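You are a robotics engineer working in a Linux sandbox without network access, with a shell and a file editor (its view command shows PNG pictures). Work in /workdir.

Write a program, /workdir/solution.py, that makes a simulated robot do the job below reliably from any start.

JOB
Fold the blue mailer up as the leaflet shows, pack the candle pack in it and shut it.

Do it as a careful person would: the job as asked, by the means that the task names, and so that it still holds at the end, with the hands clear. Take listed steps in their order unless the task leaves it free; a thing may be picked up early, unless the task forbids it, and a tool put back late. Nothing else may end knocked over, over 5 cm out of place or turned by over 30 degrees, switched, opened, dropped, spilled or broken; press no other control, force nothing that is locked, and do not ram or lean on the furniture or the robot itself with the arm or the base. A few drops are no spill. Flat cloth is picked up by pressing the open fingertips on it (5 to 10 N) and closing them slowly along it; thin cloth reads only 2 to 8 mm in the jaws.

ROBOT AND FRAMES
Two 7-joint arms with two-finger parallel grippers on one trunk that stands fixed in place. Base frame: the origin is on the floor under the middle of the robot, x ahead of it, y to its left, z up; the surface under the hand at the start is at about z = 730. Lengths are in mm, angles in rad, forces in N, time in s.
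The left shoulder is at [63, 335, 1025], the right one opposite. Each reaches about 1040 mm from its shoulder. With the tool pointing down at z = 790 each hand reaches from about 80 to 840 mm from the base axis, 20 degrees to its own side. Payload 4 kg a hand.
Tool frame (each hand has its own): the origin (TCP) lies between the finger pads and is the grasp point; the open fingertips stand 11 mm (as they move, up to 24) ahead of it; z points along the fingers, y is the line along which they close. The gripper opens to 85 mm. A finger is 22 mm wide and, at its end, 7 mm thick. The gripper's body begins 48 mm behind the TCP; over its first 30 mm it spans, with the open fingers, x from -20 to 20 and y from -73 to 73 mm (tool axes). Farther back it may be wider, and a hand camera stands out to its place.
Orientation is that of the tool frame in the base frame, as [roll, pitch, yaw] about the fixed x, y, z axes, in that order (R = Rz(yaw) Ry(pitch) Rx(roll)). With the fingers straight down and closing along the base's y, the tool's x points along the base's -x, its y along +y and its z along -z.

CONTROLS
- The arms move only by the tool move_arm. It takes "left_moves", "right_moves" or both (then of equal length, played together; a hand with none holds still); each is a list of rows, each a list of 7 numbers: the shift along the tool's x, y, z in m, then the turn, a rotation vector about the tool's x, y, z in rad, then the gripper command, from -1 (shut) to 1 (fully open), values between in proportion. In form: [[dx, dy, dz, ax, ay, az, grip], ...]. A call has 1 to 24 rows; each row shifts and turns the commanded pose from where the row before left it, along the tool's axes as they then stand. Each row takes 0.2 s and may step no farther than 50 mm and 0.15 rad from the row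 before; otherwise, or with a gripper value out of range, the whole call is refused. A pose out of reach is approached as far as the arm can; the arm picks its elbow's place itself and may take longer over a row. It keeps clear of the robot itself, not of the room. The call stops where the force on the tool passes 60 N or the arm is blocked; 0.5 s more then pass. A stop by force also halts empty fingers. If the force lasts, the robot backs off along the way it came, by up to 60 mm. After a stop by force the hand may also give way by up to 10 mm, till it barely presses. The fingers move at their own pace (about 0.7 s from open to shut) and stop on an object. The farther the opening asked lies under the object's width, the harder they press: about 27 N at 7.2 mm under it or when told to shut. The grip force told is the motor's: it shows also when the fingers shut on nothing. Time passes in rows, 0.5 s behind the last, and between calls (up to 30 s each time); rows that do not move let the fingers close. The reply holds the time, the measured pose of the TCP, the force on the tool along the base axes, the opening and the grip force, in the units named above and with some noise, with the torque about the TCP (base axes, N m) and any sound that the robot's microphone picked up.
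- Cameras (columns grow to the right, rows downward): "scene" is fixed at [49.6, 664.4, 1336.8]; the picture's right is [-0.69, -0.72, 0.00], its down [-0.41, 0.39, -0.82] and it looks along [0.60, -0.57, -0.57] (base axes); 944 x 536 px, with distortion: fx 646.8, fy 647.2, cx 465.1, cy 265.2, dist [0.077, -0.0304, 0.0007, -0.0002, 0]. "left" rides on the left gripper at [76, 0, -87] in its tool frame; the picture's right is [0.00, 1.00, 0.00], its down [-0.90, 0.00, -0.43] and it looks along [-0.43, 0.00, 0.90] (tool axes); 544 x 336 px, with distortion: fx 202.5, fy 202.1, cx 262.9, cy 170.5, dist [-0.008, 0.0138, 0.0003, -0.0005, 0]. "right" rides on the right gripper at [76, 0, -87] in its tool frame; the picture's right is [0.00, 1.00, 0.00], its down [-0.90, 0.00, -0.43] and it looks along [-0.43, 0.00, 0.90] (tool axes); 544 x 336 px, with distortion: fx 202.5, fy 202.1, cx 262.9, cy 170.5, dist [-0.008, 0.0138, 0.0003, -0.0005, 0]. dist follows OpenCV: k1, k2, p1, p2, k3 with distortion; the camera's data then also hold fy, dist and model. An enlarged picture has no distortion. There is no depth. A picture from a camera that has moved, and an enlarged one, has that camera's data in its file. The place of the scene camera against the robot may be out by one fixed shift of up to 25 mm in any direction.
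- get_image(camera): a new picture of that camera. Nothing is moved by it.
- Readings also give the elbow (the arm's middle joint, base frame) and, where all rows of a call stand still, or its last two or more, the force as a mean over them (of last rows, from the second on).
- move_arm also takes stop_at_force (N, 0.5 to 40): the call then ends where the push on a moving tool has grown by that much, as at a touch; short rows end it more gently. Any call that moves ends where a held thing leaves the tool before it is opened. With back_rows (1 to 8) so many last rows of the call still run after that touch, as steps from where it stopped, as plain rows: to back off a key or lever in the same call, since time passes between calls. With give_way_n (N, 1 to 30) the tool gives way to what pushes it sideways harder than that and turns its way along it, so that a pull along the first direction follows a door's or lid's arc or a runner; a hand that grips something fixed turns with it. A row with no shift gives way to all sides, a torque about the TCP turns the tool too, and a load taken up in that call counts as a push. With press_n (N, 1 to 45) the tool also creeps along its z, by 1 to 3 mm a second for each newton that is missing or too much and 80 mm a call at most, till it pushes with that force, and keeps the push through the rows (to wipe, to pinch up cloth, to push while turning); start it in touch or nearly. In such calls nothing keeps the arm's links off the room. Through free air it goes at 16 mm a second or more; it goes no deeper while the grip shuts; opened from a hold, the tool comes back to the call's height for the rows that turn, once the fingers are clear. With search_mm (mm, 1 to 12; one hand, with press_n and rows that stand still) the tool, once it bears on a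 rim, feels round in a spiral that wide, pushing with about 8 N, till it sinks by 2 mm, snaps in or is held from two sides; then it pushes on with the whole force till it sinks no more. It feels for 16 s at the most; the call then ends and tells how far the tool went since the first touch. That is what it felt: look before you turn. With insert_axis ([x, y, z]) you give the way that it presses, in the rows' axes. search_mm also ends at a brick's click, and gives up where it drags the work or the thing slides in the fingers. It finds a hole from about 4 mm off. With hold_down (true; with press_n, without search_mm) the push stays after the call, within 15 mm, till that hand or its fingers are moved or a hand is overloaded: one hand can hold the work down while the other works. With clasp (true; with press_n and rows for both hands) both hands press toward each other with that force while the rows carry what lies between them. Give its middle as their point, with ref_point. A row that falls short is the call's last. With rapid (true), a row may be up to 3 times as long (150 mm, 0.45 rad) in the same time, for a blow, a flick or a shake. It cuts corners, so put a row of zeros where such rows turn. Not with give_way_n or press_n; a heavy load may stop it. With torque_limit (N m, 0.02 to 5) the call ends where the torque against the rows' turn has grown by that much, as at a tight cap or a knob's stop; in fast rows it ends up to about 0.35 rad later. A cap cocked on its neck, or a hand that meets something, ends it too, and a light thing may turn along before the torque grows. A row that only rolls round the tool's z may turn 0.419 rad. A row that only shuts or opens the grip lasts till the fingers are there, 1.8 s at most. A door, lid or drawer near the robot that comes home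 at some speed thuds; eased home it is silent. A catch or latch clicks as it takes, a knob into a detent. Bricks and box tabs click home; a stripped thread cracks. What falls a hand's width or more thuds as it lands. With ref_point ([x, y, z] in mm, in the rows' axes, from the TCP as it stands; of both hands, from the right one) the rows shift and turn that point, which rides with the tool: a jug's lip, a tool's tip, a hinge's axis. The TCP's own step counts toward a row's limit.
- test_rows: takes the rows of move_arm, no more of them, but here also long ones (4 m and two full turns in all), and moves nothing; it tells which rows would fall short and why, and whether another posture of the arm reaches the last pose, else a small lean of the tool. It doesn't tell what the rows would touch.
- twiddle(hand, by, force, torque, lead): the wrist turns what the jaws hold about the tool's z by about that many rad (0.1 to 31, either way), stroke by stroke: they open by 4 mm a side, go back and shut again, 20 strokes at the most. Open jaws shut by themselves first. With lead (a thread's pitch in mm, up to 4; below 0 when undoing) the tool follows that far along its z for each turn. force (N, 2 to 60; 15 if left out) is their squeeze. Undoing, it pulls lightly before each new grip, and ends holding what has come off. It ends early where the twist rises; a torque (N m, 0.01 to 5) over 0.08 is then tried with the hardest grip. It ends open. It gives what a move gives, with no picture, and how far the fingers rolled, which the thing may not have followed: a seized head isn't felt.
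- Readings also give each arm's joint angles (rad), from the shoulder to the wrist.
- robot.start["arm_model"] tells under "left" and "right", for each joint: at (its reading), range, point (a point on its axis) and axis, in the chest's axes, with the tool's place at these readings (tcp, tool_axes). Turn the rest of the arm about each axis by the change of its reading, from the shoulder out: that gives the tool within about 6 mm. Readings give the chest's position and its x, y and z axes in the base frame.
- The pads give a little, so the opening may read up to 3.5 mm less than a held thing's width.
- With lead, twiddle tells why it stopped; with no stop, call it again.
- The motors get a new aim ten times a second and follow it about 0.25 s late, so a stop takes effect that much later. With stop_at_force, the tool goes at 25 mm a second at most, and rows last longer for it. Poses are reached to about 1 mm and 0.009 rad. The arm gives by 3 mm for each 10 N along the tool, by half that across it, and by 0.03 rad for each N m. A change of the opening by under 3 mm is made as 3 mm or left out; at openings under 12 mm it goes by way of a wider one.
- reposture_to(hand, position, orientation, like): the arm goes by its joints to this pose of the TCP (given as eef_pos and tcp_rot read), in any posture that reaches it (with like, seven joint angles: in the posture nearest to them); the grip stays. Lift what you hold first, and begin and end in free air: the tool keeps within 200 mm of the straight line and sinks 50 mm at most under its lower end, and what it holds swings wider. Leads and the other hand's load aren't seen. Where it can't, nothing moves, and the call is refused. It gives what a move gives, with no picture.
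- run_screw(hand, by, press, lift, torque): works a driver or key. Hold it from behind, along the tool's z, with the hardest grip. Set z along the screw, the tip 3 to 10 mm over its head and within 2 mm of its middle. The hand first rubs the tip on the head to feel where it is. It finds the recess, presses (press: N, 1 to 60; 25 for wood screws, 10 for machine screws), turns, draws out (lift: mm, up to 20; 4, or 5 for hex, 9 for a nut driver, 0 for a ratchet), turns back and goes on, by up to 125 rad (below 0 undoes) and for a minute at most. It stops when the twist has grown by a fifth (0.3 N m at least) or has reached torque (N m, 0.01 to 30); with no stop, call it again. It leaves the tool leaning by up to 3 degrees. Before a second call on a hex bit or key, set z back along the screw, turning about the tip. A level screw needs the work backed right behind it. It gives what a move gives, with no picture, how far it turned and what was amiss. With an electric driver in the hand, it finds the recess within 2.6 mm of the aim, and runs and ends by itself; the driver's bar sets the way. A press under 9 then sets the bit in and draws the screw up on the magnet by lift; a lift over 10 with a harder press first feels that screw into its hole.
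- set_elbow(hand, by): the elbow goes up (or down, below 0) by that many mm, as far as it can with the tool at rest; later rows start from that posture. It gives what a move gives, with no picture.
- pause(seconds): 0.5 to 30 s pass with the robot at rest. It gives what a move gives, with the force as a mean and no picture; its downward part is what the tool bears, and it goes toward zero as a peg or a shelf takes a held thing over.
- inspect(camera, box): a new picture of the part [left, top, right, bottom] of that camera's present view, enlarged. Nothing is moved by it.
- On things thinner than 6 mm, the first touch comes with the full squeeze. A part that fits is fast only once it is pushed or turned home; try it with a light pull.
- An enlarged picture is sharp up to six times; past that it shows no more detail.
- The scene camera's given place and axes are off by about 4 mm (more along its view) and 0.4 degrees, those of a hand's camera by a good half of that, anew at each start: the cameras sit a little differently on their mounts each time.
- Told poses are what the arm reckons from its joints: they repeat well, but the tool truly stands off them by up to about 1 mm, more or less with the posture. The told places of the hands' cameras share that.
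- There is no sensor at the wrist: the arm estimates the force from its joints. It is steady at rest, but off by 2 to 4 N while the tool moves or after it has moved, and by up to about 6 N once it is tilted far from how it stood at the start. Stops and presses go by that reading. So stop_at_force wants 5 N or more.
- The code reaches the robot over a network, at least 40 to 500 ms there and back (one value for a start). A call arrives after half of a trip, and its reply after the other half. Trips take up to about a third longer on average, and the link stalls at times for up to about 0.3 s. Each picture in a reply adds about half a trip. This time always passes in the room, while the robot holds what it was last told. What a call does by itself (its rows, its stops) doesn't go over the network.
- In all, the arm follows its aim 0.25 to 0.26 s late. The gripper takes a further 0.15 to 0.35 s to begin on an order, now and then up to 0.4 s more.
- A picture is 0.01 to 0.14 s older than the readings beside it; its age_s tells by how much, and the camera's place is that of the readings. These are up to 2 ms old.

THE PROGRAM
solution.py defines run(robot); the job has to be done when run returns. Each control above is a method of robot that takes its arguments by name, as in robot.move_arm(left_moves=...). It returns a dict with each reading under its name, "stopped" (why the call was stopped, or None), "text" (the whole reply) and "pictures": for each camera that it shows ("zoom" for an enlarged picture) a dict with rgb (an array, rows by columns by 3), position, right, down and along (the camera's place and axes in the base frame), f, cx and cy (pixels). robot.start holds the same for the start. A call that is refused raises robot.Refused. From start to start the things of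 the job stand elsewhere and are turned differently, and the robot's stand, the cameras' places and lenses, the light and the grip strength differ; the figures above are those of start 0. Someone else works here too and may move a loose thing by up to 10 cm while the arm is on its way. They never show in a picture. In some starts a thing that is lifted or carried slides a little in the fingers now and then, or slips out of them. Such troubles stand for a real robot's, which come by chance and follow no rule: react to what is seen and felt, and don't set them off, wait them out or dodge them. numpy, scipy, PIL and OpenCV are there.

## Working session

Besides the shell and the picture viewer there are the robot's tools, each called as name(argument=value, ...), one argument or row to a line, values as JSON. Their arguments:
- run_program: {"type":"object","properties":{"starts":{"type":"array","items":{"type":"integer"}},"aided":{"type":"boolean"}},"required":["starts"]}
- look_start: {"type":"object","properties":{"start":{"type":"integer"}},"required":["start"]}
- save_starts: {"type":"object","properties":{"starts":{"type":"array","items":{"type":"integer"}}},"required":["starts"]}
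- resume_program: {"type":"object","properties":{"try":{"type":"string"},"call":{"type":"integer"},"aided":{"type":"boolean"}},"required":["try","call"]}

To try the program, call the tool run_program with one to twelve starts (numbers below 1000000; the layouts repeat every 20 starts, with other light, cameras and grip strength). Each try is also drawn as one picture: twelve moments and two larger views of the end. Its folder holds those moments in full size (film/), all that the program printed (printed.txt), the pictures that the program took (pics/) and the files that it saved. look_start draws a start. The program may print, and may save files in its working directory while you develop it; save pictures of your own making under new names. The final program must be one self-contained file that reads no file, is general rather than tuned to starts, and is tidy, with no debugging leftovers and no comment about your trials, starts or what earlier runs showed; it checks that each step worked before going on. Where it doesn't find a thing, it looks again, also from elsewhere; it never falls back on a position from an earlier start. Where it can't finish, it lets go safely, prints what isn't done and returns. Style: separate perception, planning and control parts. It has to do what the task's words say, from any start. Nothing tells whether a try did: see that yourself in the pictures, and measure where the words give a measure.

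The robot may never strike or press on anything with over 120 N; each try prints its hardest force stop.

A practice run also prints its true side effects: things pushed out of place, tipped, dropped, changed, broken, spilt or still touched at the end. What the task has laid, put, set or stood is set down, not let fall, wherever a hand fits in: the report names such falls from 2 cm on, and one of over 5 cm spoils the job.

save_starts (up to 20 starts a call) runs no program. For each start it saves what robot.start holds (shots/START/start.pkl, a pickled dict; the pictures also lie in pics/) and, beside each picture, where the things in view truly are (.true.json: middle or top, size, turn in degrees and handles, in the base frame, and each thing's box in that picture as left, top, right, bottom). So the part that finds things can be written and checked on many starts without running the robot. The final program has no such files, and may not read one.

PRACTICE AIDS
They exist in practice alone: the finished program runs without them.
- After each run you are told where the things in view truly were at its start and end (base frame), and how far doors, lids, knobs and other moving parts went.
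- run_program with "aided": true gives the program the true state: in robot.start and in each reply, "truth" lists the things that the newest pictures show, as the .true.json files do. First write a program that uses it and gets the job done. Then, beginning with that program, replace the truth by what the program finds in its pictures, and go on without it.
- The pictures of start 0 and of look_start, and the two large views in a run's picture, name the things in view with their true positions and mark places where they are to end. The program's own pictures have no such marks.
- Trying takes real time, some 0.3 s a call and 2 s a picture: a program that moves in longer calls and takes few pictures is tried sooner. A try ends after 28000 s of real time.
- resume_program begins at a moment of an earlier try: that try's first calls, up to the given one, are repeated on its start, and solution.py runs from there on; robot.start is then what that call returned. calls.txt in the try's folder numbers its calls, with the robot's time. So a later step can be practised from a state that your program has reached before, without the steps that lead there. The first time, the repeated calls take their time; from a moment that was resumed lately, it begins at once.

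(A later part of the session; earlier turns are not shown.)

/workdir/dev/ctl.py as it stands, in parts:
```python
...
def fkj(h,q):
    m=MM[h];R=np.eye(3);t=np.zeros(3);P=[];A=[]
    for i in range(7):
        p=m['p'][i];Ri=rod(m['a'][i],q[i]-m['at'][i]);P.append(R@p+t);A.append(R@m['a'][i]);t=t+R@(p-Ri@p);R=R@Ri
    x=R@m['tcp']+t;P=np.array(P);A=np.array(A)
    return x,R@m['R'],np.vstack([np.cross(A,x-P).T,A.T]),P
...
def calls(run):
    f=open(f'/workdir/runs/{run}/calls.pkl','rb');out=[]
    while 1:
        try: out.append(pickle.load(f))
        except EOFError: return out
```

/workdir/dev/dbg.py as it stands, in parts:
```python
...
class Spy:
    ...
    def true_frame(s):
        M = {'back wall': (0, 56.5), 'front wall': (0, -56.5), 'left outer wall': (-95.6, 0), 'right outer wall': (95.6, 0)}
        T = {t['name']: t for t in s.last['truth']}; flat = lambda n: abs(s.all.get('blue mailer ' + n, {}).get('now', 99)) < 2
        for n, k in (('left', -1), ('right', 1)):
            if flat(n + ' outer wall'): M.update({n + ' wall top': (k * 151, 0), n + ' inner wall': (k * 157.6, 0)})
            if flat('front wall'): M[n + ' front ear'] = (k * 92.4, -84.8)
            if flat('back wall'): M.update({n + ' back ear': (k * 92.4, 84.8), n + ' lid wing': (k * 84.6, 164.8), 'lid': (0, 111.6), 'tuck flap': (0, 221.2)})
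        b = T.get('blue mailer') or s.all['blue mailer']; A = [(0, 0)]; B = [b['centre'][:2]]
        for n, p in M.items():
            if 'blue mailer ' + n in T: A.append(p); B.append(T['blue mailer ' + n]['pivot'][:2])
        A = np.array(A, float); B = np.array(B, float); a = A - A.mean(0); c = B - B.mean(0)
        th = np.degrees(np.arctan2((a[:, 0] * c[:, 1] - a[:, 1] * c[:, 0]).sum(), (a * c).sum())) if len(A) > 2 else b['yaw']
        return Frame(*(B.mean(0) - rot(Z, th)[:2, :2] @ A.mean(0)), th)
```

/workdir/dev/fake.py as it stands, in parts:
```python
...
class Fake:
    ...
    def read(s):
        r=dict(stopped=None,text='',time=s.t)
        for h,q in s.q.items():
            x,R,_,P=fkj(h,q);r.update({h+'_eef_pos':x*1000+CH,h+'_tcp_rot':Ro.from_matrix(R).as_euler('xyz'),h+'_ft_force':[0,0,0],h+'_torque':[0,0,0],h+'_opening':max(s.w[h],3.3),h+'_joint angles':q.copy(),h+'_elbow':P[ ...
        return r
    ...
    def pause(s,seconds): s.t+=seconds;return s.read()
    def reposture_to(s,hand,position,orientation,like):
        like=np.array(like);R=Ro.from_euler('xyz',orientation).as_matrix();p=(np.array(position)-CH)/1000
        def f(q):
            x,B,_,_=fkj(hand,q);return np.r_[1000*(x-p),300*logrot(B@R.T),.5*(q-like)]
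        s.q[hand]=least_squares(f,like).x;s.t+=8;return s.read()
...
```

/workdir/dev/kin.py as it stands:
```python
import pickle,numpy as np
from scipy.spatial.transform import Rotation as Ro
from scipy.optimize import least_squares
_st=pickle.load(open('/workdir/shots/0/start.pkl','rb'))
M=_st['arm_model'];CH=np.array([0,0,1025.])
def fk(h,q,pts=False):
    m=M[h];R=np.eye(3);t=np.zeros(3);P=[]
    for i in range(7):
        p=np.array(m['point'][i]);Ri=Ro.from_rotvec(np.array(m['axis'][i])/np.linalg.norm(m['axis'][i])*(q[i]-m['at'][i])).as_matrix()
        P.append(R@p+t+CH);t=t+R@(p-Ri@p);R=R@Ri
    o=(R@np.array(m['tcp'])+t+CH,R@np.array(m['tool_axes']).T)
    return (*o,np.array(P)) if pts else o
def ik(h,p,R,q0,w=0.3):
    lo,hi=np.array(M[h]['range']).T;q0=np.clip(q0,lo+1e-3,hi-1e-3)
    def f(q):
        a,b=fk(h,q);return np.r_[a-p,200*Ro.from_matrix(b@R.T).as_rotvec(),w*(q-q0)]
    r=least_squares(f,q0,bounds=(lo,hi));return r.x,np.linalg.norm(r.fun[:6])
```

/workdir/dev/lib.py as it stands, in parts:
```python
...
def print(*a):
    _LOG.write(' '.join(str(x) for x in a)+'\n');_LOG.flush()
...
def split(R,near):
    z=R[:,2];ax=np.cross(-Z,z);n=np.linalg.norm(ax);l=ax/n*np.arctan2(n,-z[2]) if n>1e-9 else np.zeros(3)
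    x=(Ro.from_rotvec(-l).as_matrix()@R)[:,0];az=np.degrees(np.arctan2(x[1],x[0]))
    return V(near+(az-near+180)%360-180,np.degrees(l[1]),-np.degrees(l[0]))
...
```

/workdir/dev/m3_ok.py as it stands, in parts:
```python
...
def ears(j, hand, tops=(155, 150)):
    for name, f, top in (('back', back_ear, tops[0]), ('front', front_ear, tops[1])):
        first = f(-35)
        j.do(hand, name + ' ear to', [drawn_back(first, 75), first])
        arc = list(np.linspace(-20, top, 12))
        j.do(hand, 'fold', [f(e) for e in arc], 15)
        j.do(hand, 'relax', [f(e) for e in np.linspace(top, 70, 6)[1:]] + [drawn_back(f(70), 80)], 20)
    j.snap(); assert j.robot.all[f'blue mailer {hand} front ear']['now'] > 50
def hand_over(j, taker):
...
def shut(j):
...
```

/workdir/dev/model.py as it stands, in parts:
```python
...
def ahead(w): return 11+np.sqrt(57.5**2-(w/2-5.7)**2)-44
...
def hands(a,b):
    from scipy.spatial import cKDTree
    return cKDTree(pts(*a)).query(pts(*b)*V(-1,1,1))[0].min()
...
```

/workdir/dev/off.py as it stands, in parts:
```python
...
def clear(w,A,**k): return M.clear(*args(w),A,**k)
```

```bash
cd /workdir && python3 - <<'P'
import sys,glob; sys.path.insert(0,'dev')
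from ctl import *
seen=set()
for d in sorted(glob.glob('runs/0[1-4]*')):
    try: c=calls(d[5:])
    except Exception: continue
    for name,kw,r in c:
        if r.get('stopped') and str(r['stopped'])[-30:] not in seen: seen.add(str(r['stopped'])[-30:]);print(d,repr(r['stopped']))
c=calls('041_start4');print(c[31][2].keys());print(c[31][2]['text'])
c=calls('036_start4');print([r['text'][-200:] for n,k,r in c if 'heard' in r.get('text','')][:1],[ [k for k in r if 'hear' in k or 'sound' in k] for n,k,r in c if 'heard' in r.get('text','')])
P
sed 's/ q\[[^]]*\]//g' runs/036_start4/log.txt | head -64 | cut -c1-170
```

```text
runs/014_start44 'stopped in row 3 (right hand): the force on the tool passed its limit at 60 N (the readings are from after the stop); the commanded pose is now the measured one'
dict_keys(['stopped', 'text', 'time', 'left_eef_pos', 'left_tcp_rot', 'left_ft_force', 'left_torque', 'left_opening', 'left_gripper_force', 'left_joint angles', 'left_elbow', 'right_eef_pos', 'right_tcp_rot', 'right_ft_force', 'right_torque', 'right_opening', 'right_gripper_force', 'right_joint angles', 'right_elbow', "left joints allow a turn about the tool's z of", 'chest position', 'chest axes', 'stopped in row 3 (left hand)', 'truth'])
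time: 406.1
left_eef_pos: [521.4, 41.6, 847.3]
left_tcp_rot: [-3.136, 0.416, 1.572]
left_ft_force: [-1.8, 0.4, -1.4]
left_torque: [-0.16, -0.17, -0.03]
left_opening: 69.6
left_gripper_force: 0.0
left_joint angles: [-0.122, 0.845, -0.784, 1.641, 0.284, 0.668, -2.194]
left_elbow: [368.0, 375.1, 1308.1]
right_eef_pos: [538.0, -56.1, 828.6]
right_tcp_rot: [-2.658, 0.078, 0.023]
right_ft_force: [2.2, -0.4, 3.4]
right_torque: [0.11, 0.24, 0.12]
right_opening: 0.0
right_gripper_force: 21.4
right_joint angles: [0.384, 0.785, 0.216, 1.578, 2.314, -0.948, -2.817]
right_elbow: [339.0, -223.0, 1321.0]
left joints allow a turn about the tool's z of: [5.934, -1.745]
chest position: [-0.0, -0.1, 1024.9]
chest axes: [[1.0, -0.0001, 0.0], [0.0001, 1.0, 0.0], [0.0, 0.0, 1.0]]
stopped in row 3 (left hand): the held thing left the tool; the commanded pose is now the measured one
["1]\nleft joints allow a turn about the tool's z of: [3.142, -3.84]\nchest position: [-0.5, -0.2, 1024.9]\nchest axes: [[1.0, 0.0, 0.0005], [0.0, 1.0, 0.0001], [-0.0005, -0.0001, 1.0]]\nheard: click, click"] [['heard'], ['heard']]
   frame [486.7  93.8 -92.7] 
[1] behind t=203.5 L(179,-0,65) F(1,-2,0) w40.5 -> liw=15 low=43 lwt=36
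[2] behind t=204.7 L(159,-1,57) F(2,-1,-1) w40.5 
[3] push t=206.2 L(129,-1,63) F(2,0,-1) w40.5 -> bw=87 lbe=85 lfe=87 liw=17 low=60 lwt=45
[4] push t=207.3 L(109,-1,62) F(2,-2,1) w40.5 -> bw=86 lbe=87 lfe=88 liw=20 low=71 lwt=52
[5] push t=208.8 L(88,-1,56) F(3,-1,2) w40.5 -> bm=(0,0,1|-0,0) lbe=89 lfe=89 lid=1 liw=24 low=87 lwt=65
[6] sweep t=211.2 L(78,-0,10) F(-1,1,4) w40.8 -> lbe=90 lfe=90 liw=45 low=90 lwt=98
[7] close t=212.8 L(84,-1,9) F(1,-1,0) w28.8 -> bm=(-1,0,3|-0,1) fw=91 lbe=89 liw=60 low=89
[8] close t=214.5 L(95,-0,10) F(3,-0,2) w9.6 -> bm=(-1,0,2|-0,0) fw=90 lbe=90 liw=109 low=90 lwt=71
[9] open t=216.6 L(92,-1,10) F(-0,-1,0) w28.5 -> liw=101 lwt=78
[10] up t=218.7 L(86,-1,65) F(3,-1,1) 
[11] seat t=220.4 L(84,-0,52) F(-1,-4,18) heard: click, click -> bm=(-1,0,1|-0,0) bw=88 liw=88 lwt=92
[12] leave t=222.3 L(199,-41,151) F(1,-0,-1) -> bm=(-2,0,2|-0,0) liw=87
[13] get_image t= 
[14] inspect t= -> bm=(-1,0,2|-0,0)
[15] roll t=225.3 L(200,-41,150) F(3,-1,0) 
[16] ease t=226.9 R(59,-56,37) F(-2,1,5) w2.7 -> bm=(2,-1,1|-0,0)
   frame [486.3  92.3 -93.1] (array([ 1.5, -0.3]), np.float64(-0.4))
[17] take t=230.7 L(58,-57,39) F(1,1,-1) w2.7 -> bm=(0,0,2|0,0)
[18] give t=234.1 R(201,-41,150) F(1,0,-1) -> bm=(0,-1,2|0,0)
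   frame [485.4  91.6 -93.3] (array([ 0.7, -0.9]), np.float64(-0.2))
[19] press t=235.3 L(58,-56,39) F(5,-4,18) w3.3 
[20] to t=236.8 R(216,-2,131) F(1,1,-1) w40.5 -> bm=(1,0,2|0,0)
[21] roll t=238.7 R(217,-0,132) F(1,2,-0) w40.5 -> bm=(1,1,2|0,0)
[22] tip t=240.3 L(62,-57,44) F(1,-1,-2) w2.7 R(209,-1,56) F(1,1,1) w40.5 -> bm=(-1,0,10|0,3)
[23] under t=241.7 R(184,-1,20) F(3,1,-0) w40.8 -> bm=(-2,-1,9|0,3) row=1
[24] lower t=242.8 L(58,-57,39) F(7,-5,16) w3.3 -> bm=(1,0,1|0,0) fw=91 riw=4 row=7 rwt=5
[25] raise t=244.1 R(173,-1,51) F(2,0,-3) w40.5 -> fw=90 riw=12 row=14 rwt=14
[26] pinch t=246.1 R(173,-1,51) F(3,1,-1) w3.3 -> rfe=78 riw=15 rwt=31
[27] pull t=247.2 R(164,-1,69) F(2,1,-1) w3.3 -> bm=(1,0,2|0,0) rbe=80 rfe=84 riw=6 row=33 rwt=23
[28] pull t=249.6 R(90,-1,99) F(3,1,1) w2.7 -> bm=(1,1,2|0,0) rbe=89 rfe=89 riw=1 row=87 rwt=15
[29] open t=250.9 R(71,-0,105) F(2,2,-1) w39.9 -> riw=3 row=85 rwt=16
[30] crease t=252.6 R(41,-1,87) F(3,2,2) w39.9 -> rbe=90 rfe=90 riw=13 row=90 rwt=39
[31] crease t=254.6 R(38,-1,48) F(-1,2,5) w39.9 -> bm=(1,1,1|0,0) rbe=89 rfe=89 riw=20 row=86 rwt=92
[32] inspect t= -> riw=21
[33] relax t=258.1 R(132,-1,91) F(1,1,-2) w39.9 -> bm=(1,1,2|0,0) rbe=84 rfe=86 riw=7 row=47 rwt=48
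[34] out t=259.6 R(185,-2,137) F(-1,0,-1) w39.9 
[35] behind t=260.7 R(180,-1,65) F(0,1,1) w39.9 
[36] behind t=262.0 R(160,-1,58) F(1,-1,-0) w39.9 
[37] push t=263.5 R(131,-1,63) F(2,-0,-1) w39.9 -> liw=88 rbe=86 rfe=87 row=59 rwt=53
[38] push t=264.6 R(109,-1,62) F(2,-1,-0) w39.9 -> rbe=88 rfe=88 riw=8 row=72 rwt=62
[39] push t=266.1 R(90,-0,55) F(2,1,0) w39.9 -> rbe=89 rfe=89 riw=10 row=86 rwt=77
[40] sweep t=268.5 R(79,-0,11) F(2,2,3) w40.5 -> bm=(1,1,1|0,0) rbe=90 rfe=90 riw=45 row=90 rwt=99
[41] close t=269.7 R(85,-1,9) F(1,0,-0) w27.9 -> bm=(2,1,2|0,0) riw=59
[42] close t=271.2 R(95,-1,11) F(4,-0,4) w9.6 -> bm=(3,2,2|0,0) riw=109 rwt=71
[43] open t=273.1 R(93,-0,10) F(1,1,-1) w28.5 -> riw=101 rwt=78
[44] up t=274.6 R(87,-1,64) F(0,2,1) -> riw=100 rwt=79
[45] seat t=276.3 R(84,-1,52) F(-1,-0,14) heard: click, click -> bm=(3,2,1|0,0) riw=92 rwt=87
[46] leave t=278.4 R(201,-41,151) F(1,-1,-0) -> bm=(3,1,2|0,0) bw=89 rwt=88
[47] inspect t= 
[48] roll t=280.7 R(201,-41,149) F(1,-0,-1) 
[49] ease t=281.6 L(56,-56,38) F(2,-0,2) w2.7 -> bm=(2,0,2|0,0)
   frame [485.4  90.1 -93.2] (array([1.5, 0.1]), np.float64(0.1))
[50] release t=286.1 L(200,-41,151) F(1,-2,-1) R(273,172,150) F(1,0,-1) w80.4 -> bm=(0,0,1|0,0)
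   frame [485.5  90.3 -93. ] (array([-0.1,  0.1]), np.float64(0.2))
[51] pick t=289.2 R(273,171,21) F(1,-0,4) w55.2 
[52] lift t=291.4 R(273,172,189) F(0,1,-2) w55.2 -> cp=(273,173,185|87,0)
[53] carry t=297.3 R(1,-8,85) F(1,2,-4) w55.2 -> cp=(3,-8,82|0,7)
[54] down t=299.2 R(1,-5,27) F(1,2,4) w55.2 -> cp=(3,-5,24|0,7)
[55] open t=300.9 R(1,-5,26) F(2,1,-1) w64.5 -> cp=(2,-4,21|0,0)
[56] inspect t= 
[57] up t=305.3 R(201,-41,150) F(0,-0,0) 
[58] inspect t= 
   frame [485.3  90.  -93.3] (array([ 0.3, -0.2]), np.float64(-0.3))
```

```bash
mkdir -p /workdir/old && cd /workdir && cp -r src old/src1 && cp dev/*.py dev/*.sh old/ && rm src/* && cat > src/1_geometry.py <<'E'
"""Folds the blue mailer, packs the candle pack in it and shuts the lid.

Mailer frame: origin under the middle of the base, X to the right, Y toward the lid, Z up; mm and degrees.
A hand's waypoints use u, the distance along X toward that hand's own side, so one path serves both hands.
"""
import re
from collections import namedtuple
from functools import partial

import cv2
import numpy as np
from scipy.spatial.transform import Rotation

# ================================================================ geometry

TABLE = 730.0
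X, Y, Z = np.eye(3)
HANDS = ('left', 'right')
SIGN = {'left': -1, 'right': 1}
OTHER = {'left': 'right', 'right': 'left'}
OPEN = 85.0
CARD = 3.0
PACK = np.array([150.0, 55.0, 36.0])


def vec(*values):
    return np.array(values, float)


def cos_sin(deg):
    return np.cos(np.radians(deg)), np.sin(np.radians(deg))


def ray(deg):
    return vec(*cos_sin(deg))


def rot(axis, deg):
    return Rotation.from_rotvec(np.radians(deg) * np.asarray(axis, float)).as_matrix()


def wrap(deg):
    return (deg + 180) % 360 - 180


def tool_axes(turn):
    """Axes of a tool given as (azimuth of its camera side, lean of its wrist along x, along y)."""
    lean = Rotation.from_rotvec(np.radians([-turn[2], turn[1], 0])).as_matrix()
    return lean @ rot(Z, turn[0] - 180) @ np.diag([-1.0, 1, -1])


def tool_turn(axes, near):
    """Inverse of tool_axes, with the azimuth closest to near."""
    normal = np.cross(-Z, axes[:, 2])
    size = np.linalg.norm(normal)
    lean = normal / max(size, 1e-9) * np.arctan2(size, -axes[2, 2])
    x = Rotation.from_rotvec(-lean).apply(axes[:, 0])
    azimuth = np.degrees(np.arctan2(x[1], x[0]))
    return vec(near + wrap(azimuth - near), np.degrees(lean[1]), -np.degrees(lean[0]))


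def tip_ahead(opening):
    """How far the fingertips stand ahead of the TCP."""
    return np.sqrt(57.5 ** 2 - (opening / 2 - 5.7) ** 2) - 33


# A hand in the base frame: the point between its fingertips, its turn (see tool_axes) and its opening.
Pose = namedtuple('Pose', 'tip turn opening')
# A hand in a thing's frame: its camera faces `azimuth` and its wrist leans by `lean` toward `toward`
# (0 outward, 90 along Y, 180 inward, 270 against Y).
Way = namedtuple('Way', 'u y z azimuth lean toward opening', defaults=(0, 0, 0))


class Frame(namedtuple('Frame', 'x y yaw')):
    """A place on the table."""

    def world(self, points):
        return np.asarray(points, float) @ rot(Z, self.yaw).T + vec(self.x, self.y, TABLE)

    def local(self, points):
        return (np.asarray(points, float) - vec(self.x, self.y, TABLE)) @ rot(Z, self.yaw)

    def pose(self, hand, way):
        azimuth, toward = way.azimuth, way.toward
        if hand == 'left':
            azimuth, toward = 180 - azimuth, 180 - toward
        return Pose(self.world((SIGN[hand] * way.u, way.y, way.z)),
                    vec(azimuth + self.yaw, *(way.lean * ray(toward + self.yaw))), way.opening)

    def gap(self, other):
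        """How far a point 100 mm from the origin moves at most between the two places."""
        return np.hypot(self.x - other.x, self.y - other.y) + 100 * np.radians(abs(wrap(self.yaw - other.yaw)))


# A part of the blank: the part it hangs on, a point of its hinge, the way it reaches from there, its flat outline.
Panel = namedtuple('Panel', 'parent hinge outward outline')


def blank_panels():
    def across(half):
        return np.array(half + [(-x, y) for x, y in half[::-1]], float)

    def along(half):
        return half + [(x, -y) for x, y in half[::-1]]

    panels = {
        'base': Panel(None, vec(0, 0, 0), X, across([(95.6, -56.5), (95.6, 56.5)])),
        'front': Panel('base', vec(0, -56.5, 0), -Y, across([(93, -111), (93, -56.5)])),
        'back': Panel('base', vec(0, 56.5, 0), Y, across([(93, 56.5), (93, 111.6)])),
        'lid': Panel('back', vec(0, 111.6, 0), Y, across([(88, 111.6), (88, 221.2)])),
        'flap': Panel('lid', vec(0, 221.2, 0), Y, across([(82.5, 221.2), (82.5, 255), (66, 271)]))}
    ear = [(92.4, 59.5), (145.5, 59.5), (145.5, 95), (121, 108), (92.4, 110)]
    wing = [(84.6, 116), (88, 116), (108, 126), (125, 143), (135, 163), (135, 201), (88, 217), (84.6, 217)]
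    for side, sign in SIGN.items():
        for name, parent, outline in (
                ('front ear', 'front', [(x, -y) for x, y in ear]), ('back ear', 'back', ear), ('wing', 'lid', wing),
                ('outer', 'base', along([(95.6, 57), (151, 57)])),
                ('top', f'{side} outer', along([(151, 53.5), (157.6, 53.5)])),
                ('inner', f'{side} top', along([(157.6, 53), (211.5, 51)]))):
            outline = np.array(outline) * (sign, 1)
            panels[f'{side} {name}'] = Panel(parent, vec(outline[0, 0], 0, 0), sign * X, outline)
    return panels


PANELS = blank_panels()


def panel_poses(folds):
    """Rotation and shift that take each panel's middle plane from the flat blank to its folded place."""
    poses = {'base': (np.eye(3), CARD / 2 * Z)}
    for name, panel in PANELS.items():
        if panel.parent:
            turn, shift = poses[panel.parent]
            fold = rot(np.cross(panel.outward, Z), folds[name])
            poses[name] = turn @ fold, turn @ (panel.hinge - fold @ panel.hinge) + shift
    return poses


class Failed(Exception):
    """A step could not be brought to its end."""


E
cat > src/3_planning.py <<'E'
# ================================================================ planning: places on the table

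def pack_clearance(places, pack, zones):
    """Least gap between the pack and zones (half width, from Y, to Y) of a mailer at each of the places."""
    rim = np.array([(x, y, 0) for x in np.linspace(-.5, .5, 13) for y in (-.5, 0, .5)]) * PACK
    dx, dy = np.moveaxis(pack.world(rim)[:, :2] - places[..., None, :2], -1, 0)
    c, s = cos_sin(places[..., 2:])
    u, y = abs(dx * c + dy * s), dy * c - dx * s
    return np.min([np.hypot(np.maximum(u - half, 0), y - np.clip(y, low, high)) for half, low, high in zones], (0, -1))


def grid(*axes):
    return np.stack(np.meshgrid(*axes), -1).reshape(-1, len(axes)).astype(float)


def folding_place(home, span, pack):
    """A place in easy reach of both arms, near the blank's own spot, with room for the fingers all round."""
    places = grid(np.arange(400, 561, 10), home.y + np.arange(-100, 161, 10), np.arange(-110, -69, 5))
    x, y, yaw = places.T
    room = pack_clearance(places, pack, ((215, -57, 57), (238, -14, 14), (160, -111, 105)))
    lack = np.maximum(15 - room, 0) + np.maximum(span[0] + 140 - x, 0) + np.maximum(x + 160 - span[1], 0)
    cost = ((x - 490) / 40) ** 2 + ((y - home.y) / 50) ** 2 + ((y - 60) / 100) ** 2 + ((yaw + 90) / 10) ** 2
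    return Frame(*places[np.argmin(cost + 10 * lack)])


def sliding_route(start, goal, span, pack):
    """Places through which the blank slides from start to goal without brushing the pack."""
    start, goal = np.array(start), np.array(goal)
    zones = (215, -57, 57), (146, -111, 95)
    detours = grid(np.arange(-60, 61, 20), np.arange(0, 121, 20), np.linspace(-.5, .5, 5) * (goal - start)[2])
    middles = (start + goal) / 2 + detours
    routes = np.concatenate([np.linspace(start, middles, 9, axis=1), np.linspace(middles, goal, 9, axis=1)], 1)
    wanted = min(10, pack_clearance(start, pack, zones))
    c, s = np.abs(cos_sin(routes[..., 2]))
    lack = np.maximum(wanted - pack_clearance(routes, pack, zones), 0)
    lack += np.maximum(routes[..., 0] + 215 * c + 57 * s + 5 - span[1], 0)
    best = routes[np.argmin(np.linalg.norm(detours, axis=1) + 20 * lack.sum(1))]
    return [Frame(*place) for place in best[2::3]]


def closing_place(home, span):
    """A place far enough out for both wrists to follow the lid toward the robot."""
    y = np.clip(10, home.y - 120, home.y + 120)
    return Frame(min(545 + 0.2 * abs(y - 10), span[1] - 115), y, -90)


# ================================================================ planning: hand poses

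VIEW = Way(210, -30, 190, 180, 30, 0)
BACK_HINGE = vec(0, 56.5, CARD / 2)
SIDE_HINGE = vec(95.6, CARD / 2)
LID_HINGE = vec(0, 57.5, 56.6)


def axes_of(way):
    return tool_axes((way.azimuth, *(way.lean * ray(way.toward))))


def aligned(tip, wrist, camera, opening, near):
    """The hand with its wrist and its camera lying from the fingertips in the given directions."""
    azimuth, *lean = tool_turn(np.column_stack([camera, np.cross(camera, wrist), -wrist]), near)
    return Way(*tip, azimuth, np.hypot(*lean), np.degrees(np.arctan2(lean[1], lean[0])), opening)


def drawn_back(way, by):
    return Way(*(vec(*way[:3]) - by * axes_of(way)[:, 2]), *way[3:])


def lowered(way, by):
    return way._replace(z=way.z - by)


def turned(way, pivot, turn):
    axes = turn @ axes_of(way)
    return aligned(pivot + turn @ (vec(*way[:3]) - pivot), -axes[:, 2], axes[:, 0], way.opening, way.azimuth)


def pad_at(point, out, azimuth, lean, tilt, opening):
    """The hand with the lower edge of one pad at a point. That pad is the one toward `out`; the wrist leans
    that way by `lean` and toward the camera by `tilt`."""
    camera = vec(*ray(azimuth), 0)
    (cl, sl), (ct, st) = cos_sin(lean), cos_sin(tilt)
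    across, up = out * cl - Z * sl, out * sl + Z * cl
    tip = vec(*point) - across * opening / 2 + up * 11 * abs(st)
    return aligned(tip, up * ct + camera * st, camera * ct - up * st, opening, azimuth)


def tip_at(point, normal, azimuth, lean, toward):
    """The shut hand with its fingertips touching a face at a point."""
    way = Way(0, 0, 0, azimuth, lean, toward)
    slope = np.abs(normal @ axes_of(way))
    return Way(*(point + normal * (11 * slope[0] + 7.5 * slope[1])), *way[3:])


def edge_lift(hinge, length, bite):
    """Three paths of (distance from the middle, height) for a pad that raises a flat panel: down and against its
    cut edge; up by friction, just enough to break the crease; under the sprung edge and on to upright."""
    def arc(steps):
        return [(hinge + length * ray(a)[0] - into, max(length * ray(a)[1] - under, 0)) for a, into, under in steps]

    edge = hinge + length
    press = [(edge + 7, 14), (edge + 5, 1), (edge + 3, -1.5), (edge - bite, -1.5)]
    crack = arc([(a, bite + 2.5, .6) for a in np.linspace(0, 35, 5)[1:]] + [(30, 0, 0)])
    crack += [(edge + 4, length * ray(23)[1]), (edge + 4, 1)]
    stand = arc(((12, 3.5, 10), (25, 3.5, 11), (40, 3.5, 11), (55, 2, 11), (70, 0, 13))) + [(hinge + 4, length - 16)]
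    return press, crack, stand


def ear_pad(u, z):
    return pad_at((u, 80, z), X, 90, 3, 0, OPEN)


def ear_grip(wall, ear=None, opening=0, off=0):
    """Pinches a back ear. Unless told otherwise, the ear unfolds as the wall rises, so that the wrist stays up."""
    ear = np.interp(wall, (0, 90, 130, 150), (90, 20, -12, -29)) if ear is None else ear
    turn = rot(X, wall) @ rot(-Y, ear)
    c, s = cos_sin(37)
    return aligned(BACK_HINGE + 92.4 * X + turn @ vec(21, 24, off), turn @ vec(c, s, 0), turn @ vec(-s, c, 0),
                   opening, 90 + wall)


def front_pad(out, z, tilt=0):
    return pad_at((48, -out, z), -Y, 180, 3, tilt, OPEN)


def front_push(wall):
    c, s = cos_sin(wall)
    return pad_at((52, -56.5 - 42 * c - 1.5 * s, 1.5 + 42 * s - 1.5 * c), -Y, 180, 0, -25, 30)


def front_grip(opening=0, z=34):
    return pad_at((58, -56.5 - opening / 2, z), -Y, 180, 0, -28, opening)


def ear_push(end, ear):
    """Fingertips on the outer face of the 'front' or 'back' ear."""
    if end == 'back':
        stages = (-35, -15, 5, 25, 45, 70, 90, 115, 145)
        wall, mirror = 84, vec(1, 1, 1)
        lean = np.interp(ear, stages, (45, 45, 45, 43, 42, 40, 36, 30, 30))
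        toward = np.interp(ear, stages, (30, 25, 5, -20, -30, -40, -48, -60, -70))
    else:
        wall, mirror = 90, vec(1, -1, 1)
        lean, toward = 18, np.interp(ear, (-20, 90, 145), (-35, 0, 25))
    turn = rot(X, wall) @ rot(-Y, ear)
    point = BACK_HINGE + 92.4 * X + turn @ vec(38, 22, -CARD / 2)
    return tip_at(mirror * point, mirror * (turn @ -Z), 180, lean, toward)


def side_pad(u, z, lean, opening=40, tilt=8):
    """The hand across a side wall, with its outer pad at (u, z)."""
    return pad_at((u, 0, z), X, 270, lean, tilt, opening)


def inner_face(outer, total, reach):
    """A point on the inner wall, given the outer wall's angle and the sum of the side's three folds."""
    return SIDE_HINGE + 55.4 * ray(outer) + 6.6 * ray(outer + 8) + reach * ray(total) + CARD / 2 * ray(total - 90)


def side_scoop(angle):
    """The outer finger under the free edge of a side that is still straight."""
    return side_pad(*(SIDE_HINGE + 115.5 * ray(angle) + CARD / 2 * ray(angle - 90) - 17 * ray(60)), 30)


def side_grip(outer, total, opening=0):
    middle = SIDE_HINGE + 55.4 * ray(outer) + 6.6 * ray((outer + total) / 2) + 34 * ray(total)
    return side_pad(*(middle + opening / 2 * ray(total - 90)), 90 - total, opening)


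def side_crease(outer, total, lean=0):
    """The outer finger on the inner wall."""
    return side_pad(*inner_face(outer, total, 40), lean)


def side_push(outer, total, lean, reach=30):
    """The inner finger on the inner wall, while the outer finger stands behind the fold."""
    return side_pad(*(inner_face(outer, total, reach) + 43 * ray(-lean)), lean)


def over_base(y, z, opening=0):
    """Holds the pack over the base, leaning away from the open lid."""
    return Way(0, y, z, 180, 7, -90, opening)


def lid_axes(angle):
    return rot(X, 90 + angle)


def flap_point(lid, flap, u, reach, depth=0):
    return LID_HINGE + lid_axes(lid) @ vec(u, 109.6, 0) + lid_axes(lid + flap) @ vec(0, reach, depth)


def flap_grip(lid, flap, opening=0):
    turn = lid_axes(lid + flap)
    c, s = cos_sin(25)
    return aligned(flap_point(lid, flap, 45, 24), turn @ vec(s, c, 0), turn @ vec(-c, s, 0), opening, 180)


def wing_grip(lid, wing, opening=0):
    turn = lid_axes(lid) @ rot(-Y, wing)
    c, s = cos_sin(8)
    tip = LID_HINGE + lid_axes(lid) @ vec(84.6, 0, 0) + turn @ vec(38, 72, 0)
    return aligned(tip, turn @ vec(s, c, 0), turn @ vec(-c, s, 0), opening, 180 - wing)


def astride(y, z, opening=70):
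    """One pad at (y, z) before the tuck flap, the other finger over the lid."""
    return pad_at((8, y, z), -Y, 0, 0, 24, opening)


def flap_push(lid, flap):
    return astride(*flap_point(lid, flap, 0, 36, -CARD / 2)[1:])


def backstop(u, y, z):
    return Way(u, y, z, 270, 40, 23, 26)


def lid_push(lid, into=0):
    turn = lid_axes(lid)
    return tip_at(LID_HINGE + turn @ vec(55, 78, into - CARD / 2), turn @ -Z, 270, 28, 10)


E
cat > src/4_control.py <<'E'
# ================================================================ control: the arms

class Arms:
    """Turns fingertip poses into rows for move_arm and keeps track of the commanded poses."""

    def __init__(self, robot):
        self.robot = robot
        self.reading = robot.start
        self.aim = {}
        self.clicked = False
        for hand in HANDS:
            wrist = np.degrees(self.reading[hand + '_joint angles'][6])
            self.adopt(hand, SIGN[hand] * (wrist + 28), float(np.clip(self.opening(hand), 0, OPEN)))

    def opening(self, hand):
        return self.reading[hand + '_opening']

    def force(self, hand):
        return np.array(self.reading[hand + '_ft_force'])

    def pinches_card(self, hand):
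        return self.aim[hand].opening == 0 and 0.5 * CARD < self.opening(hand) < 2.5 * CARD

    def adopt(self, hand, azimuth, opening):
        """Takes the measured pose as the commanded one."""
        axes = Rotation.from_euler('xyz', self.reading[hand + '_tcp_rot']).as_matrix()
        tip = np.array(self.reading[hand + '_eef_pos']) + axes[:, 2] * tip_ahead(opening)
        self.aim[hand] = Pose(tip, tool_turn(axes, azimuth), opening)

    @staticmethod
    def between(a, b, part):
        return Pose(*(p + (q - p) * part for p, q in zip(a, b)))

    @staticmethod
    def row(a, b):
        axes_a, axes_b = tool_axes(a.turn), tool_axes(b.turn)
        shift = b.tip - axes_b[:, 2] * tip_ahead(b.opening) - a.tip + axes_a[:, 2] * tip_ahead(a.opening)
        turn = Rotation.from_matrix(axes_a.T @ axes_b).as_rotvec()
        return [*map(float, axes_a.T @ shift / 1000), *map(float, turn), float(b.opening / OPEN * 2 - 1)]

    def row_count(self, a, b, step):
        sixths = np.array([self.row(self.between(a, b, k / 6), self.between(a, b, (k + 1) / 6)) for k in range(6)])
        shift = 6000 * np.linalg.norm(sixths[:, :3], axis=1).max()
        turn = 6 * np.linalg.norm(sixths[:, 3:6], axis=1).max()
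        only_rolls = shift < 1e-6 and np.abs(sixths[:, 3:5]).max() < 1e-9
        rows = max(shift / step, turn / (0.4 if only_rolls else 0.14), abs(b.opening - a.opening) / 30, 1)
        return int(np.ceil(rows - 1e-6))

    def move(self, paths, step=45, touch=None):
        """Plays the hands' lists of poses together, in rows of at most `step` mm; with `touch`, only up to a push
        of that many newtons."""
        tracks = {hand: [self.aim[hand]] for hand in paths}
        for k in range(max(map(len, paths.values()))):
            goals = {hand: path[min(k, len(path) - 1)] for hand, path in paths.items()}
            count = max(self.row_count(tracks[hand][-1], goals[hand], step) for hand in paths)
            for hand, track in tracks.items():
                track += [self.between(track[-1], goals[hand], (i + 1) / count) for i in range(count)]
        for first in range(0, len(track) - 1, 24):
            parts = {hand: track[first:first + 25] for hand, track in tracks.items()}
            rows = {hand + '_moves': list(map(self.row, part, part[1:])) for hand, part in parts.items()}
            self.reading = self.robot.move_arm(**rows, **({'stop_at_force': touch} if touch else {}))
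            self.clicked |= 'click' in self.reading['text']
            self.aim.update({hand: part[-1] for hand, part in parts.items()})
            stop = self.reading['stopped'] or ('out of reach' if 'out of reach' in self.reading['text'] else None)
            if not stop:
                continue
            number = re.search(r'in row (\d+)', stop)
            reached = min(first + (int(number.group(1)) if number else 24), len(track) - 1)
            for hand, track in tracks.items():
                self.adopt(hand, track[reached].turn[0], track[reached].opening)
            if 'left the tool' in stop:
                rest = {hand: track[reached + 1:] or track[-1:] for hand, track in tracks.items()}
                return self.move(rest, step, touch)
            if touch and number:
                return
            raise Failed(stop)

    def roll(self, hand, azimuth):
        """Turns a hand about its own axis."""
        aim = self.aim[hand]
        self.move({hand: [aim._replace(turn=vec(azimuth, *aim.turn[1:]))]})

    def posture(self, hand, pose, elbow):
        """Goes to a pose with the wrist bent the natural way and the elbow out, at the given height."""
        axes, opening = tool_axes(pose.turn), self.aim[hand].opening
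        like = np.radians([-12, 50, -65, 95, 35, 68, SIGN[hand] * pose.turn[0] - 45])
        self.reading = self.robot.reposture_to(
            hand=hand, position=(pose.tip - axes[:, 2] * tip_ahead(opening)).tolist(),
            orientation=Rotation.from_matrix(axes).as_euler('xyz').tolist(), like=like.tolist())
        rise = elbow - self.reading[hand + '_elbow'][2]
        if abs(rise) > 15:
            self.reading = self.robot.set_elbow(hand=hand, by=float(rise))
        self.adopt(hand, pose.turn[0], opening)

    def bear(self, hand, force):
        """Shifts the aim of a hand that presses on something until it feels the given force."""
        for _ in range(3):
            miss = self.force(hand) - force
            if np.linalg.norm(miss) > 4:
                self.move({hand: [self.aim[hand]._replace(tip=self.aim[hand].tip + miss * vec(.45, .5, .6))]}, 6)

    def wait(self, seconds):
        self.reading = self.robot.pause(seconds=seconds)


E
cat > src/5_job.py <<'E'
# ================================================================ control: the job

class Job:
    """Runs the steps in the leaflet's order. Each looks first, checks its result and is repeated if it failed."""

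    TRIES = 4

    def __init__(self, robot):
        self.robot, self.arms, self.eyes = robot, Arms(robot), Eyes(robot)
        self.box = Frame(450, 50, -90)
        self.folds = dict.fromkeys(PANELS, 0.0)
        self.home = self.span = self.pack = self.holder = None
        self.tries = 0

    def steps(self):
        return [('find the mailer and the candle pack', self.survey),
                ('raise the back wall', self.raise_back),
                ('raise the front wall', self.raise_front),
                ('turn in the right ears', partial(self.turn_ears, 'right')),
                ('turn in the left ears', partial(self.turn_ears, 'left')),
                ('roll in the left side', partial(self.roll_side, 'left')),
                ('roll in the right side', partial(self.roll_side, 'right')),
                ('put the candle pack in', self.put_pack),
                ('fold the tuck flap', self.crease_flap),
                ('fold the wings and shut the lid', self.shut_lid)]

    def run(self, first=0):
        steps = self.steps()[first:]
        for index, (name, step) in enumerate(steps):
            for self.tries in range(self.TRIES):
                try:
                    step()
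                    break
                except (Failed, self.robot.Refused) as trouble:
                    print(f'Could not {name}: {trouble}')
                    self.let_go()
            else:
                print('Not done:', '; '.join(name for name, _ in steps[index:]))
                return
        print('The mailer is folded, packed and shut.')

    # ---------------------------------------------------------------- moving and looking

    def go(self, step=45, touch=None, **paths):
        self.arms.move({hand: [way if isinstance(way, Pose) else self.box.pose(hand, way)
                               for way in (path if isinstance(path, list) else [path])]
                        for hand, path in paths.items()}, step, touch)

    def do(self, hand, path, step=45):
        self.go(step, **{hand: path})

    def both(self, path, step=45):
        self.go(step, left=path, right=path)

    def roll(self, hand, azimuth):
        self.arms.roll(hand, self.box.pose(hand, VIEW._replace(azimuth=azimuth)).turn[0])

    def stand_by(self, hand, elbow, way=VIEW):
        """Brings a free hand to where it sees the mailer, in a posture that suits the work ahead."""
        self.arms.posture(hand, Frame(self.box.x, self.box.y, -90).pose(hand, way), elbow)

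    def let_go(self):
        """Opens the hands, draws them back and lifts them clear."""
        self.holder = None
        for hand in HANDS:
            aim = self.arms.aim[hand]
            loose = aim._replace(opening=min(max(aim.opening, self.arms.opening(hand) + 16), OPEN))
            back = loose._replace(tip=loose.tip - 60 * tool_axes(loose.turn)[:, 2])
            high = Pose(vec(*back.tip[:2], TABLE + 240), vec(back.turn[0], 0, 0), back.opening)
            for path in ([loose] * 4 + [back], [high]) if aim.tip[2] < TABLE + 180 else ():
                try:
                    self.do(hand, path, 30)
                except Failed as trouble:
                    print(f'The {hand} hand was held up while leaving: {trouble}')

    def look(self):
        """Measures the mailer's place and folds; returns how far it is from where it was expected."""
        expected = self.box
        self.box, self.folds = self.eyes.mailer(self.box, self.folds)
        return self.box.gap(expected)

    def confirm(self):
        """A last look before a hand touches."""
        self.require(self.look() < 6, 'the mailer has moved')

    @staticmethod
    def require(condition, trouble):
        if not condition:
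            raise Failed(trouble)

    def pinch(self, hand, way, what):
        self.do(hand, [way] * 3, 15)
        self.require(self.arms.pinches_card(hand), f'{what} is not between the fingers')

    def hold_front(self, hand):
        """Has this hand pinch the front wall; the other one lets go of it afterwards."""
        if self.holder == hand and self.arms.pinches_card(hand):
            return
        self.stand_by(hand, ELBOW['hold'])
        self.look()
        self.do(hand, drawn_back(front_grip(30), 60)._replace(opening=30))
        self.confirm()
        self.do(hand, front_grip(30), 30)
        self.pinch(hand, front_grip(), 'the front wall')
        self.release_front()
        self.holder = hand

    def release_front(self):
        if self.holder:
            self.do(self.holder, [front_grip(0, 36)] + [front_grip(24, 36)] * 3
                    + [drawn_back(front_grip(24, 36), 60), VIEW], 30)
        self.holder = None

    def regrip_front(self):
        """Sets the holding hand anew where the mailer has shifted in it."""
        loose = self.box.pose(self.holder, front_grip(24))
        self.do(self.holder, [front_grip()] + [loose] * 3)
        self.look()
        self.do(self.holder, front_grip(24))
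        self.pinch(self.holder, front_grip(), 'the front wall')

    # ---------------------------------------------------------------- the steps

    def survey(self):
        self.box = Frame(450, (50, -80, 180, 50)[self.tries], -90)
        high = VIEW._replace(z=240)
        for hand in HANDS:
            self.stand_by(hand, ELBOW['survey'], high)
        self.both(high)
        blank = self.eyes.blank()
        self.box = Frame(*blank.world((0, 40, 0))[:2], -90)
        pictures = []
        for way in (Way(140, -40, 170, 250, 12, 20), Way(140, 40, 170, 110, 12, -20), high):
            self.both(way)
            pictures += self.eyes.pictures()
        self.box = self.home = self.eyes.calibrate(pictures, blank)
        self.span = self.eyes.table_span(pictures, self.box)
        self.pack = self.eyes.pack(pictures)

    def raise_back(self):
        """Stands a back ear up and uses it as a handle: to slide the blank into place and to overfold the wall."""
        for hand in HANDS:
            self.stand_by(hand, ELBOW['back ' + hand])
        self.look()
        route = sliding_route(self.box, folding_place(self.home, self.span, self.pack), self.span, self.pack)
        if self.folds['back'] < 20:
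            self.lift_ear()
        else:
            grip = ear_grip(self.folds['back'], self.folds['left back ear'], 34)
            self.do('left', [drawn_back(grip, 70), grip], 30)
            self.pinch('left', grip._replace(opening=0), 'the back ear')
        self.do('left', [ear_grip(wall) for wall in np.linspace(self.folds['back'], 48, 7)[1:]])
        self.do('left', [place.pose('left', ear_grip(48)) for place in route], 20)
        self.require(self.arms.pinches_card('left'), 'the back ear slipped out')
        self.box = route[-1]
        self.do('left', [ear_grip(wall) for wall in range(56, 137, 8)])
        self.do('left', [ear_grip(wall) for wall in (143, 150, 152)])
        self.require(self.arms.pinches_card('left'), 'the back ear slipped out')
        self.arms.wait(30)
        self.do('left', [ear_grip(*s) for s in ((143, -22), (130, -12), (115, 0), (100, 8), (92, 10))])
        self.do('left', [ear_grip(92, 10, 30)] * 3)
        self.go(left=[drawn_back(ear_grip(92, 10, 30), 70), VIEW], right=VIEW)
        self.folds.update({'back': 86, 'left back ear': 5, 'right back ear': -12})
        self.look()
        self.require(self.folds['back'] > 74, 'it does not stay up')

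    def lift_ear(self):
        toward = np.clip(-128 - self.box.yaw, -110, -10)
        hold = Way(30, 25, -5, toward + 220, 38, toward)
        press, crack, stand = edge_lift(92.4, 53.1, 4.5 + 0.7 * self.tries)
        self.go(left=ear_pad(155, 60), right=hold._replace(z=50))
        self.confirm()
        self.do('right', hold, 15)
        self.confirm()
        self.do('left', [ear_pad(*p) for p in press], 20)
        self.do('left', [ear_pad(*p) for p in crack], 8)
        self.do('left', [ear_pad(*p) for p in stand], 8)
        self.do('left', ear_grip(0, 90, OPEN, 40), 15)
        self.pinch('left', ear_grip(0), 'the back ear')
        self.do('right', [drawn_back(hold, 40), Frame(self.box.x, self.box.y, -90).pose('right', VIEW)])

    def raise_front(self):
        """Presses the base down, lifts the wall by its edge, overfolds it and keeps hold of it."""
        self.stand_by('left', ELBOW['front left'])
        self.stand_by('right', ELBOW['front right'], VIEW._replace(azimuth=270))
        self.look()
        hold = Way(15, 18, 16, 270, 37, -7)
        press, crack, stand = edge_lift(56.5, 54.5, 6 + 0.7 * self.tries)
        self.go(left=front_pad(122, 70), right=drawn_back(hold, 100))
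        self.confirm()
        self.do('right', hold)
        self.do('right', hold._replace(u=18, y=13, z=-13), 12)
        self.arms.bear('right', rot(Z, self.box.yaw) @ vec(0, 5, 42))
        self.confirm()
        self.do('left', [front_pad(*p) for p in press], 20)
        self.do('left', [front_pad(*p) for p in crack], 8)
        self.do('left', [front_pad(*p, tilt) for p, tilt in zip(stand, (0, 0, 0, 0, -6, -12))], 8)
        self.do('left', [front_push(85)] * 3)
        self.do('left', [front_push(wall) for wall in range(100, 161, 10)], 12)
        self.arms.wait(15)
        self.do('left', [front_push(wall) for wall in range(150, 79, -10)], 15)
        self.do('left', front_grip(30))
        self.pinch('left', front_grip(), 'the front wall')
        self.holder = 'left'
        self.folds.update({'front': 90, 'left front ear': -25, 'right front ear': -25})
        self.do('right', [hold, drawn_back(hold, 100), VIEW._replace(azimuth=270)])

    def turn_ears(self, hand):
        """Pushes each ear nearly flat against its wall, so that it springs back to a right angle."""
        self.hold_front(OTHER[hand])
        for end in ('back', 'front'):
            if self.folds[f'{hand} {end} ear'] < 70:
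                self.stand_by(hand, ELBOW[end + ' ear'])
                self.look()
                first = ear_push(end, -40)
                self.do(hand, [drawn_back(first, 75), first])
                self.do(hand, [ear_push(end, ear) for ear in np.linspace(-20, 167, 13)], 15)
                self.arms.wait(2)
                self.do(hand, [ear_push(end, ear) for ear in np.linspace(150, 70, 5)], 20)
                self.do(hand, [drawn_back(ear_push(end, 70), 80), VIEW])
                self.folds[f'{hand} {end} ear'] = 85
        self.look()
        self.require(min(self.folds[f'{hand} {end} ear'] for end in ('back', 'front')) >= 70, 'an ear stands out')

    def roll_side(self, hand):
        holder = OTHER[hand]
        self.hold_front(holder)
        self.stand_by(hand, ELBOW['side'], VIEW._replace(azimuth=270))
        self.look()
        self.do(holder, front_grip(0, 25), 8)
        if self.folds[hand + ' outer'] < 25:
            self.crease_side(hand)
        if self.folds[holder + ' inner'] < 60:
            self.straighten_back(hand)
        self.stand_by(hand, ELBOW['roll'], VIEW._replace(azimuth=270))
        self.look()
        self.tuck_side(hand)
        self.do(holder, front_grip(0, 31), 8)
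        self.folds.update({f'{hand} {part}': 90 for part in ('outer', 'top', 'inner', 'front ear', 'back ear')})
        self.folds.update(back=90, front=90)
        self.look()
        self.require(self.arms.clicked, 'the tabs did not click')

    def crease_side(self, hand):
        """Tips the mailer to get a finger under the side, pulls the side upright and creases its top inward."""
        holder = OTHER[hand]
        self.do(hand, side_pad(235, 130, 0))
        for _ in range(3):
            tipped = turned(front_grip(0, 36), vec(95.6, 0, 0), rot(Y, 5))
            self.go(**{hand: side_pad(225, 45, 30), holder: tipped})
            self.do(hand, [side_pad(218, 12, 30), side_pad(199, 10, 30)], 20)
            self.do(holder, [front_grip(), front_grip(0, 25)], 10)
            self.do(hand, [side_scoop(18), side_grip(15, 60, 40)], 15)
            self.do(hand, [side_grip(15, 60)] * 3)
            if self.arms.pinches_card(hand):
                break
            self.do(hand, side_pad(235, 130, 0))
            self.regrip_front()
        self.require(self.arms.pinches_card(hand), 'the side is not between the fingers')
        self.do(hand, [side_grip(*s) for s in ((25, 60), (35, 62), (50, 70), (70, 85), (88, 103))], 15)
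        self.require(self.arms.pinches_card(hand), 'the side slipped out')
        self.do(hand, [side_crease(88, 103)] * 2)
        self.do(hand, [side_crease(91, total) for total in range(110, 211, 20)], 12)
        self.do(hand, [side_crease(*s) for s in ((88, 185), (78, 160), (65, 135, 5), (52, 112, 15), (38, 88, 30))], 15)
        self.do(hand, [side_crease(38, 88, 30)._replace(z=125), VIEW._replace(azimuth=270)])
        self.folds.update({hand + ' outer': 43, hand + ' top': 40, hand + ' inner': 12})

    def straighten_back(self, hand):
        """Nudges the open lid forward, so that the back wall stands upright and its ears clear the side."""
        def behind(u, y, z):
            return Way(u, y, z, 270, 0, 0, 40)

        self.do(hand, [behind(120, 0, 235), behind(45, 170, 235), behind(45, 170, 185)])
        self.do(hand, behind(45, 35, 188), 25)
        self.do(hand, behind(45, 110, 188), 12)
        self.do(hand, [behind(45, 110, 240), behind(180, 0, 240)])
        self.folds['back'] = 88

    def tuck_side(self, hand):
        """Rolls the inner wall over and down between the fingers, squeezes it and presses its tabs home."""
        self.arms.clicked = False
        self.do(hand, [side_pad(200, 125, 30), side_push(44, 60, 42, 40)])
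        self.do(hand, side_push(44, 90, 42, 27), 20)
        self.do(hand, [side_push(*s) for s in ((50, 112, 42, 27), (58, 128, 42, 28), (70, 152, 40))], 12)
        self.do(hand, [side_push(80, 170, 32), side_push(88, 185, 22)], 12)
        self.do(hand, [side_pad(97.8, 38, 10), side_pad(97.8, 24, 0), side_pad(97.8, 8, 0)], 8)
        self.do(hand, [side_pad(97.3, 8, 0, 28)] * 2)
        self.do(hand, [side_pad(92.3, 8, 0, 0)] * 4)
        self.do(hand, [side_pad(92.3, 8, 0, 0)] + [side_pad(106, 8, 0, 28)] * 3)
        self.do(hand, [side_pad(106, 72, 0, 28), side_pad(86, 72, 0, 0, 0), side_pad(86, 64, 0, 0, 0)])
        self.do(hand, side_pad(86, 44, 0, 0, 0), 4)
        self.do(hand, [side_pad(86, 100, 0, 0), VIEW._replace(azimuth=270)])

    def put_pack(self):
        self.release_front()
        for hand in HANDS:
            self.stand_by(hand, ELBOW['pack'])
        self.look()
        self.take_pack()
        here = self.box.local(self.arms.aim['right'].tip)
        beside = Way(max(here[0], 235), min(here[1], -10), 50, self.arms.aim['right'].turn[0] - self.box.yaw, 0, 0)
        self.do('right', [beside._replace(y=here[1]), beside, over_base(-25, 55)._replace(u=200)], 30)
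        self.do('right', [over_base(-25, 100)._replace(u=190), over_base(-20, 100)], 30)
        self.require(self.arms.opening('right') > 45, 'it slipped out')
        self.confirm()
        shift = self.box.local(self.eyes.pack(self.eyes.pictures(), 86).world((0, 0, 0)))[0]
        self.do('right', over_base(-8, 80)._replace(u=-shift), 30)
        self.go(12, 9, right=over_base(-5, 17)._replace(u=-shift))
        rest = over_base(-5, self.box.local(self.arms.aim['right'].tip)[2] + 6, 64)._replace(u=-shift)
        self.do('right', [rest] * 3)
        self.do('right', [rest._replace(y=-8, z=70), rest._replace(y=-25, z=130), VIEW], 30)
        self.look()
        self.pack = self.eyes.pack(self.eyes.pictures(), CARD)
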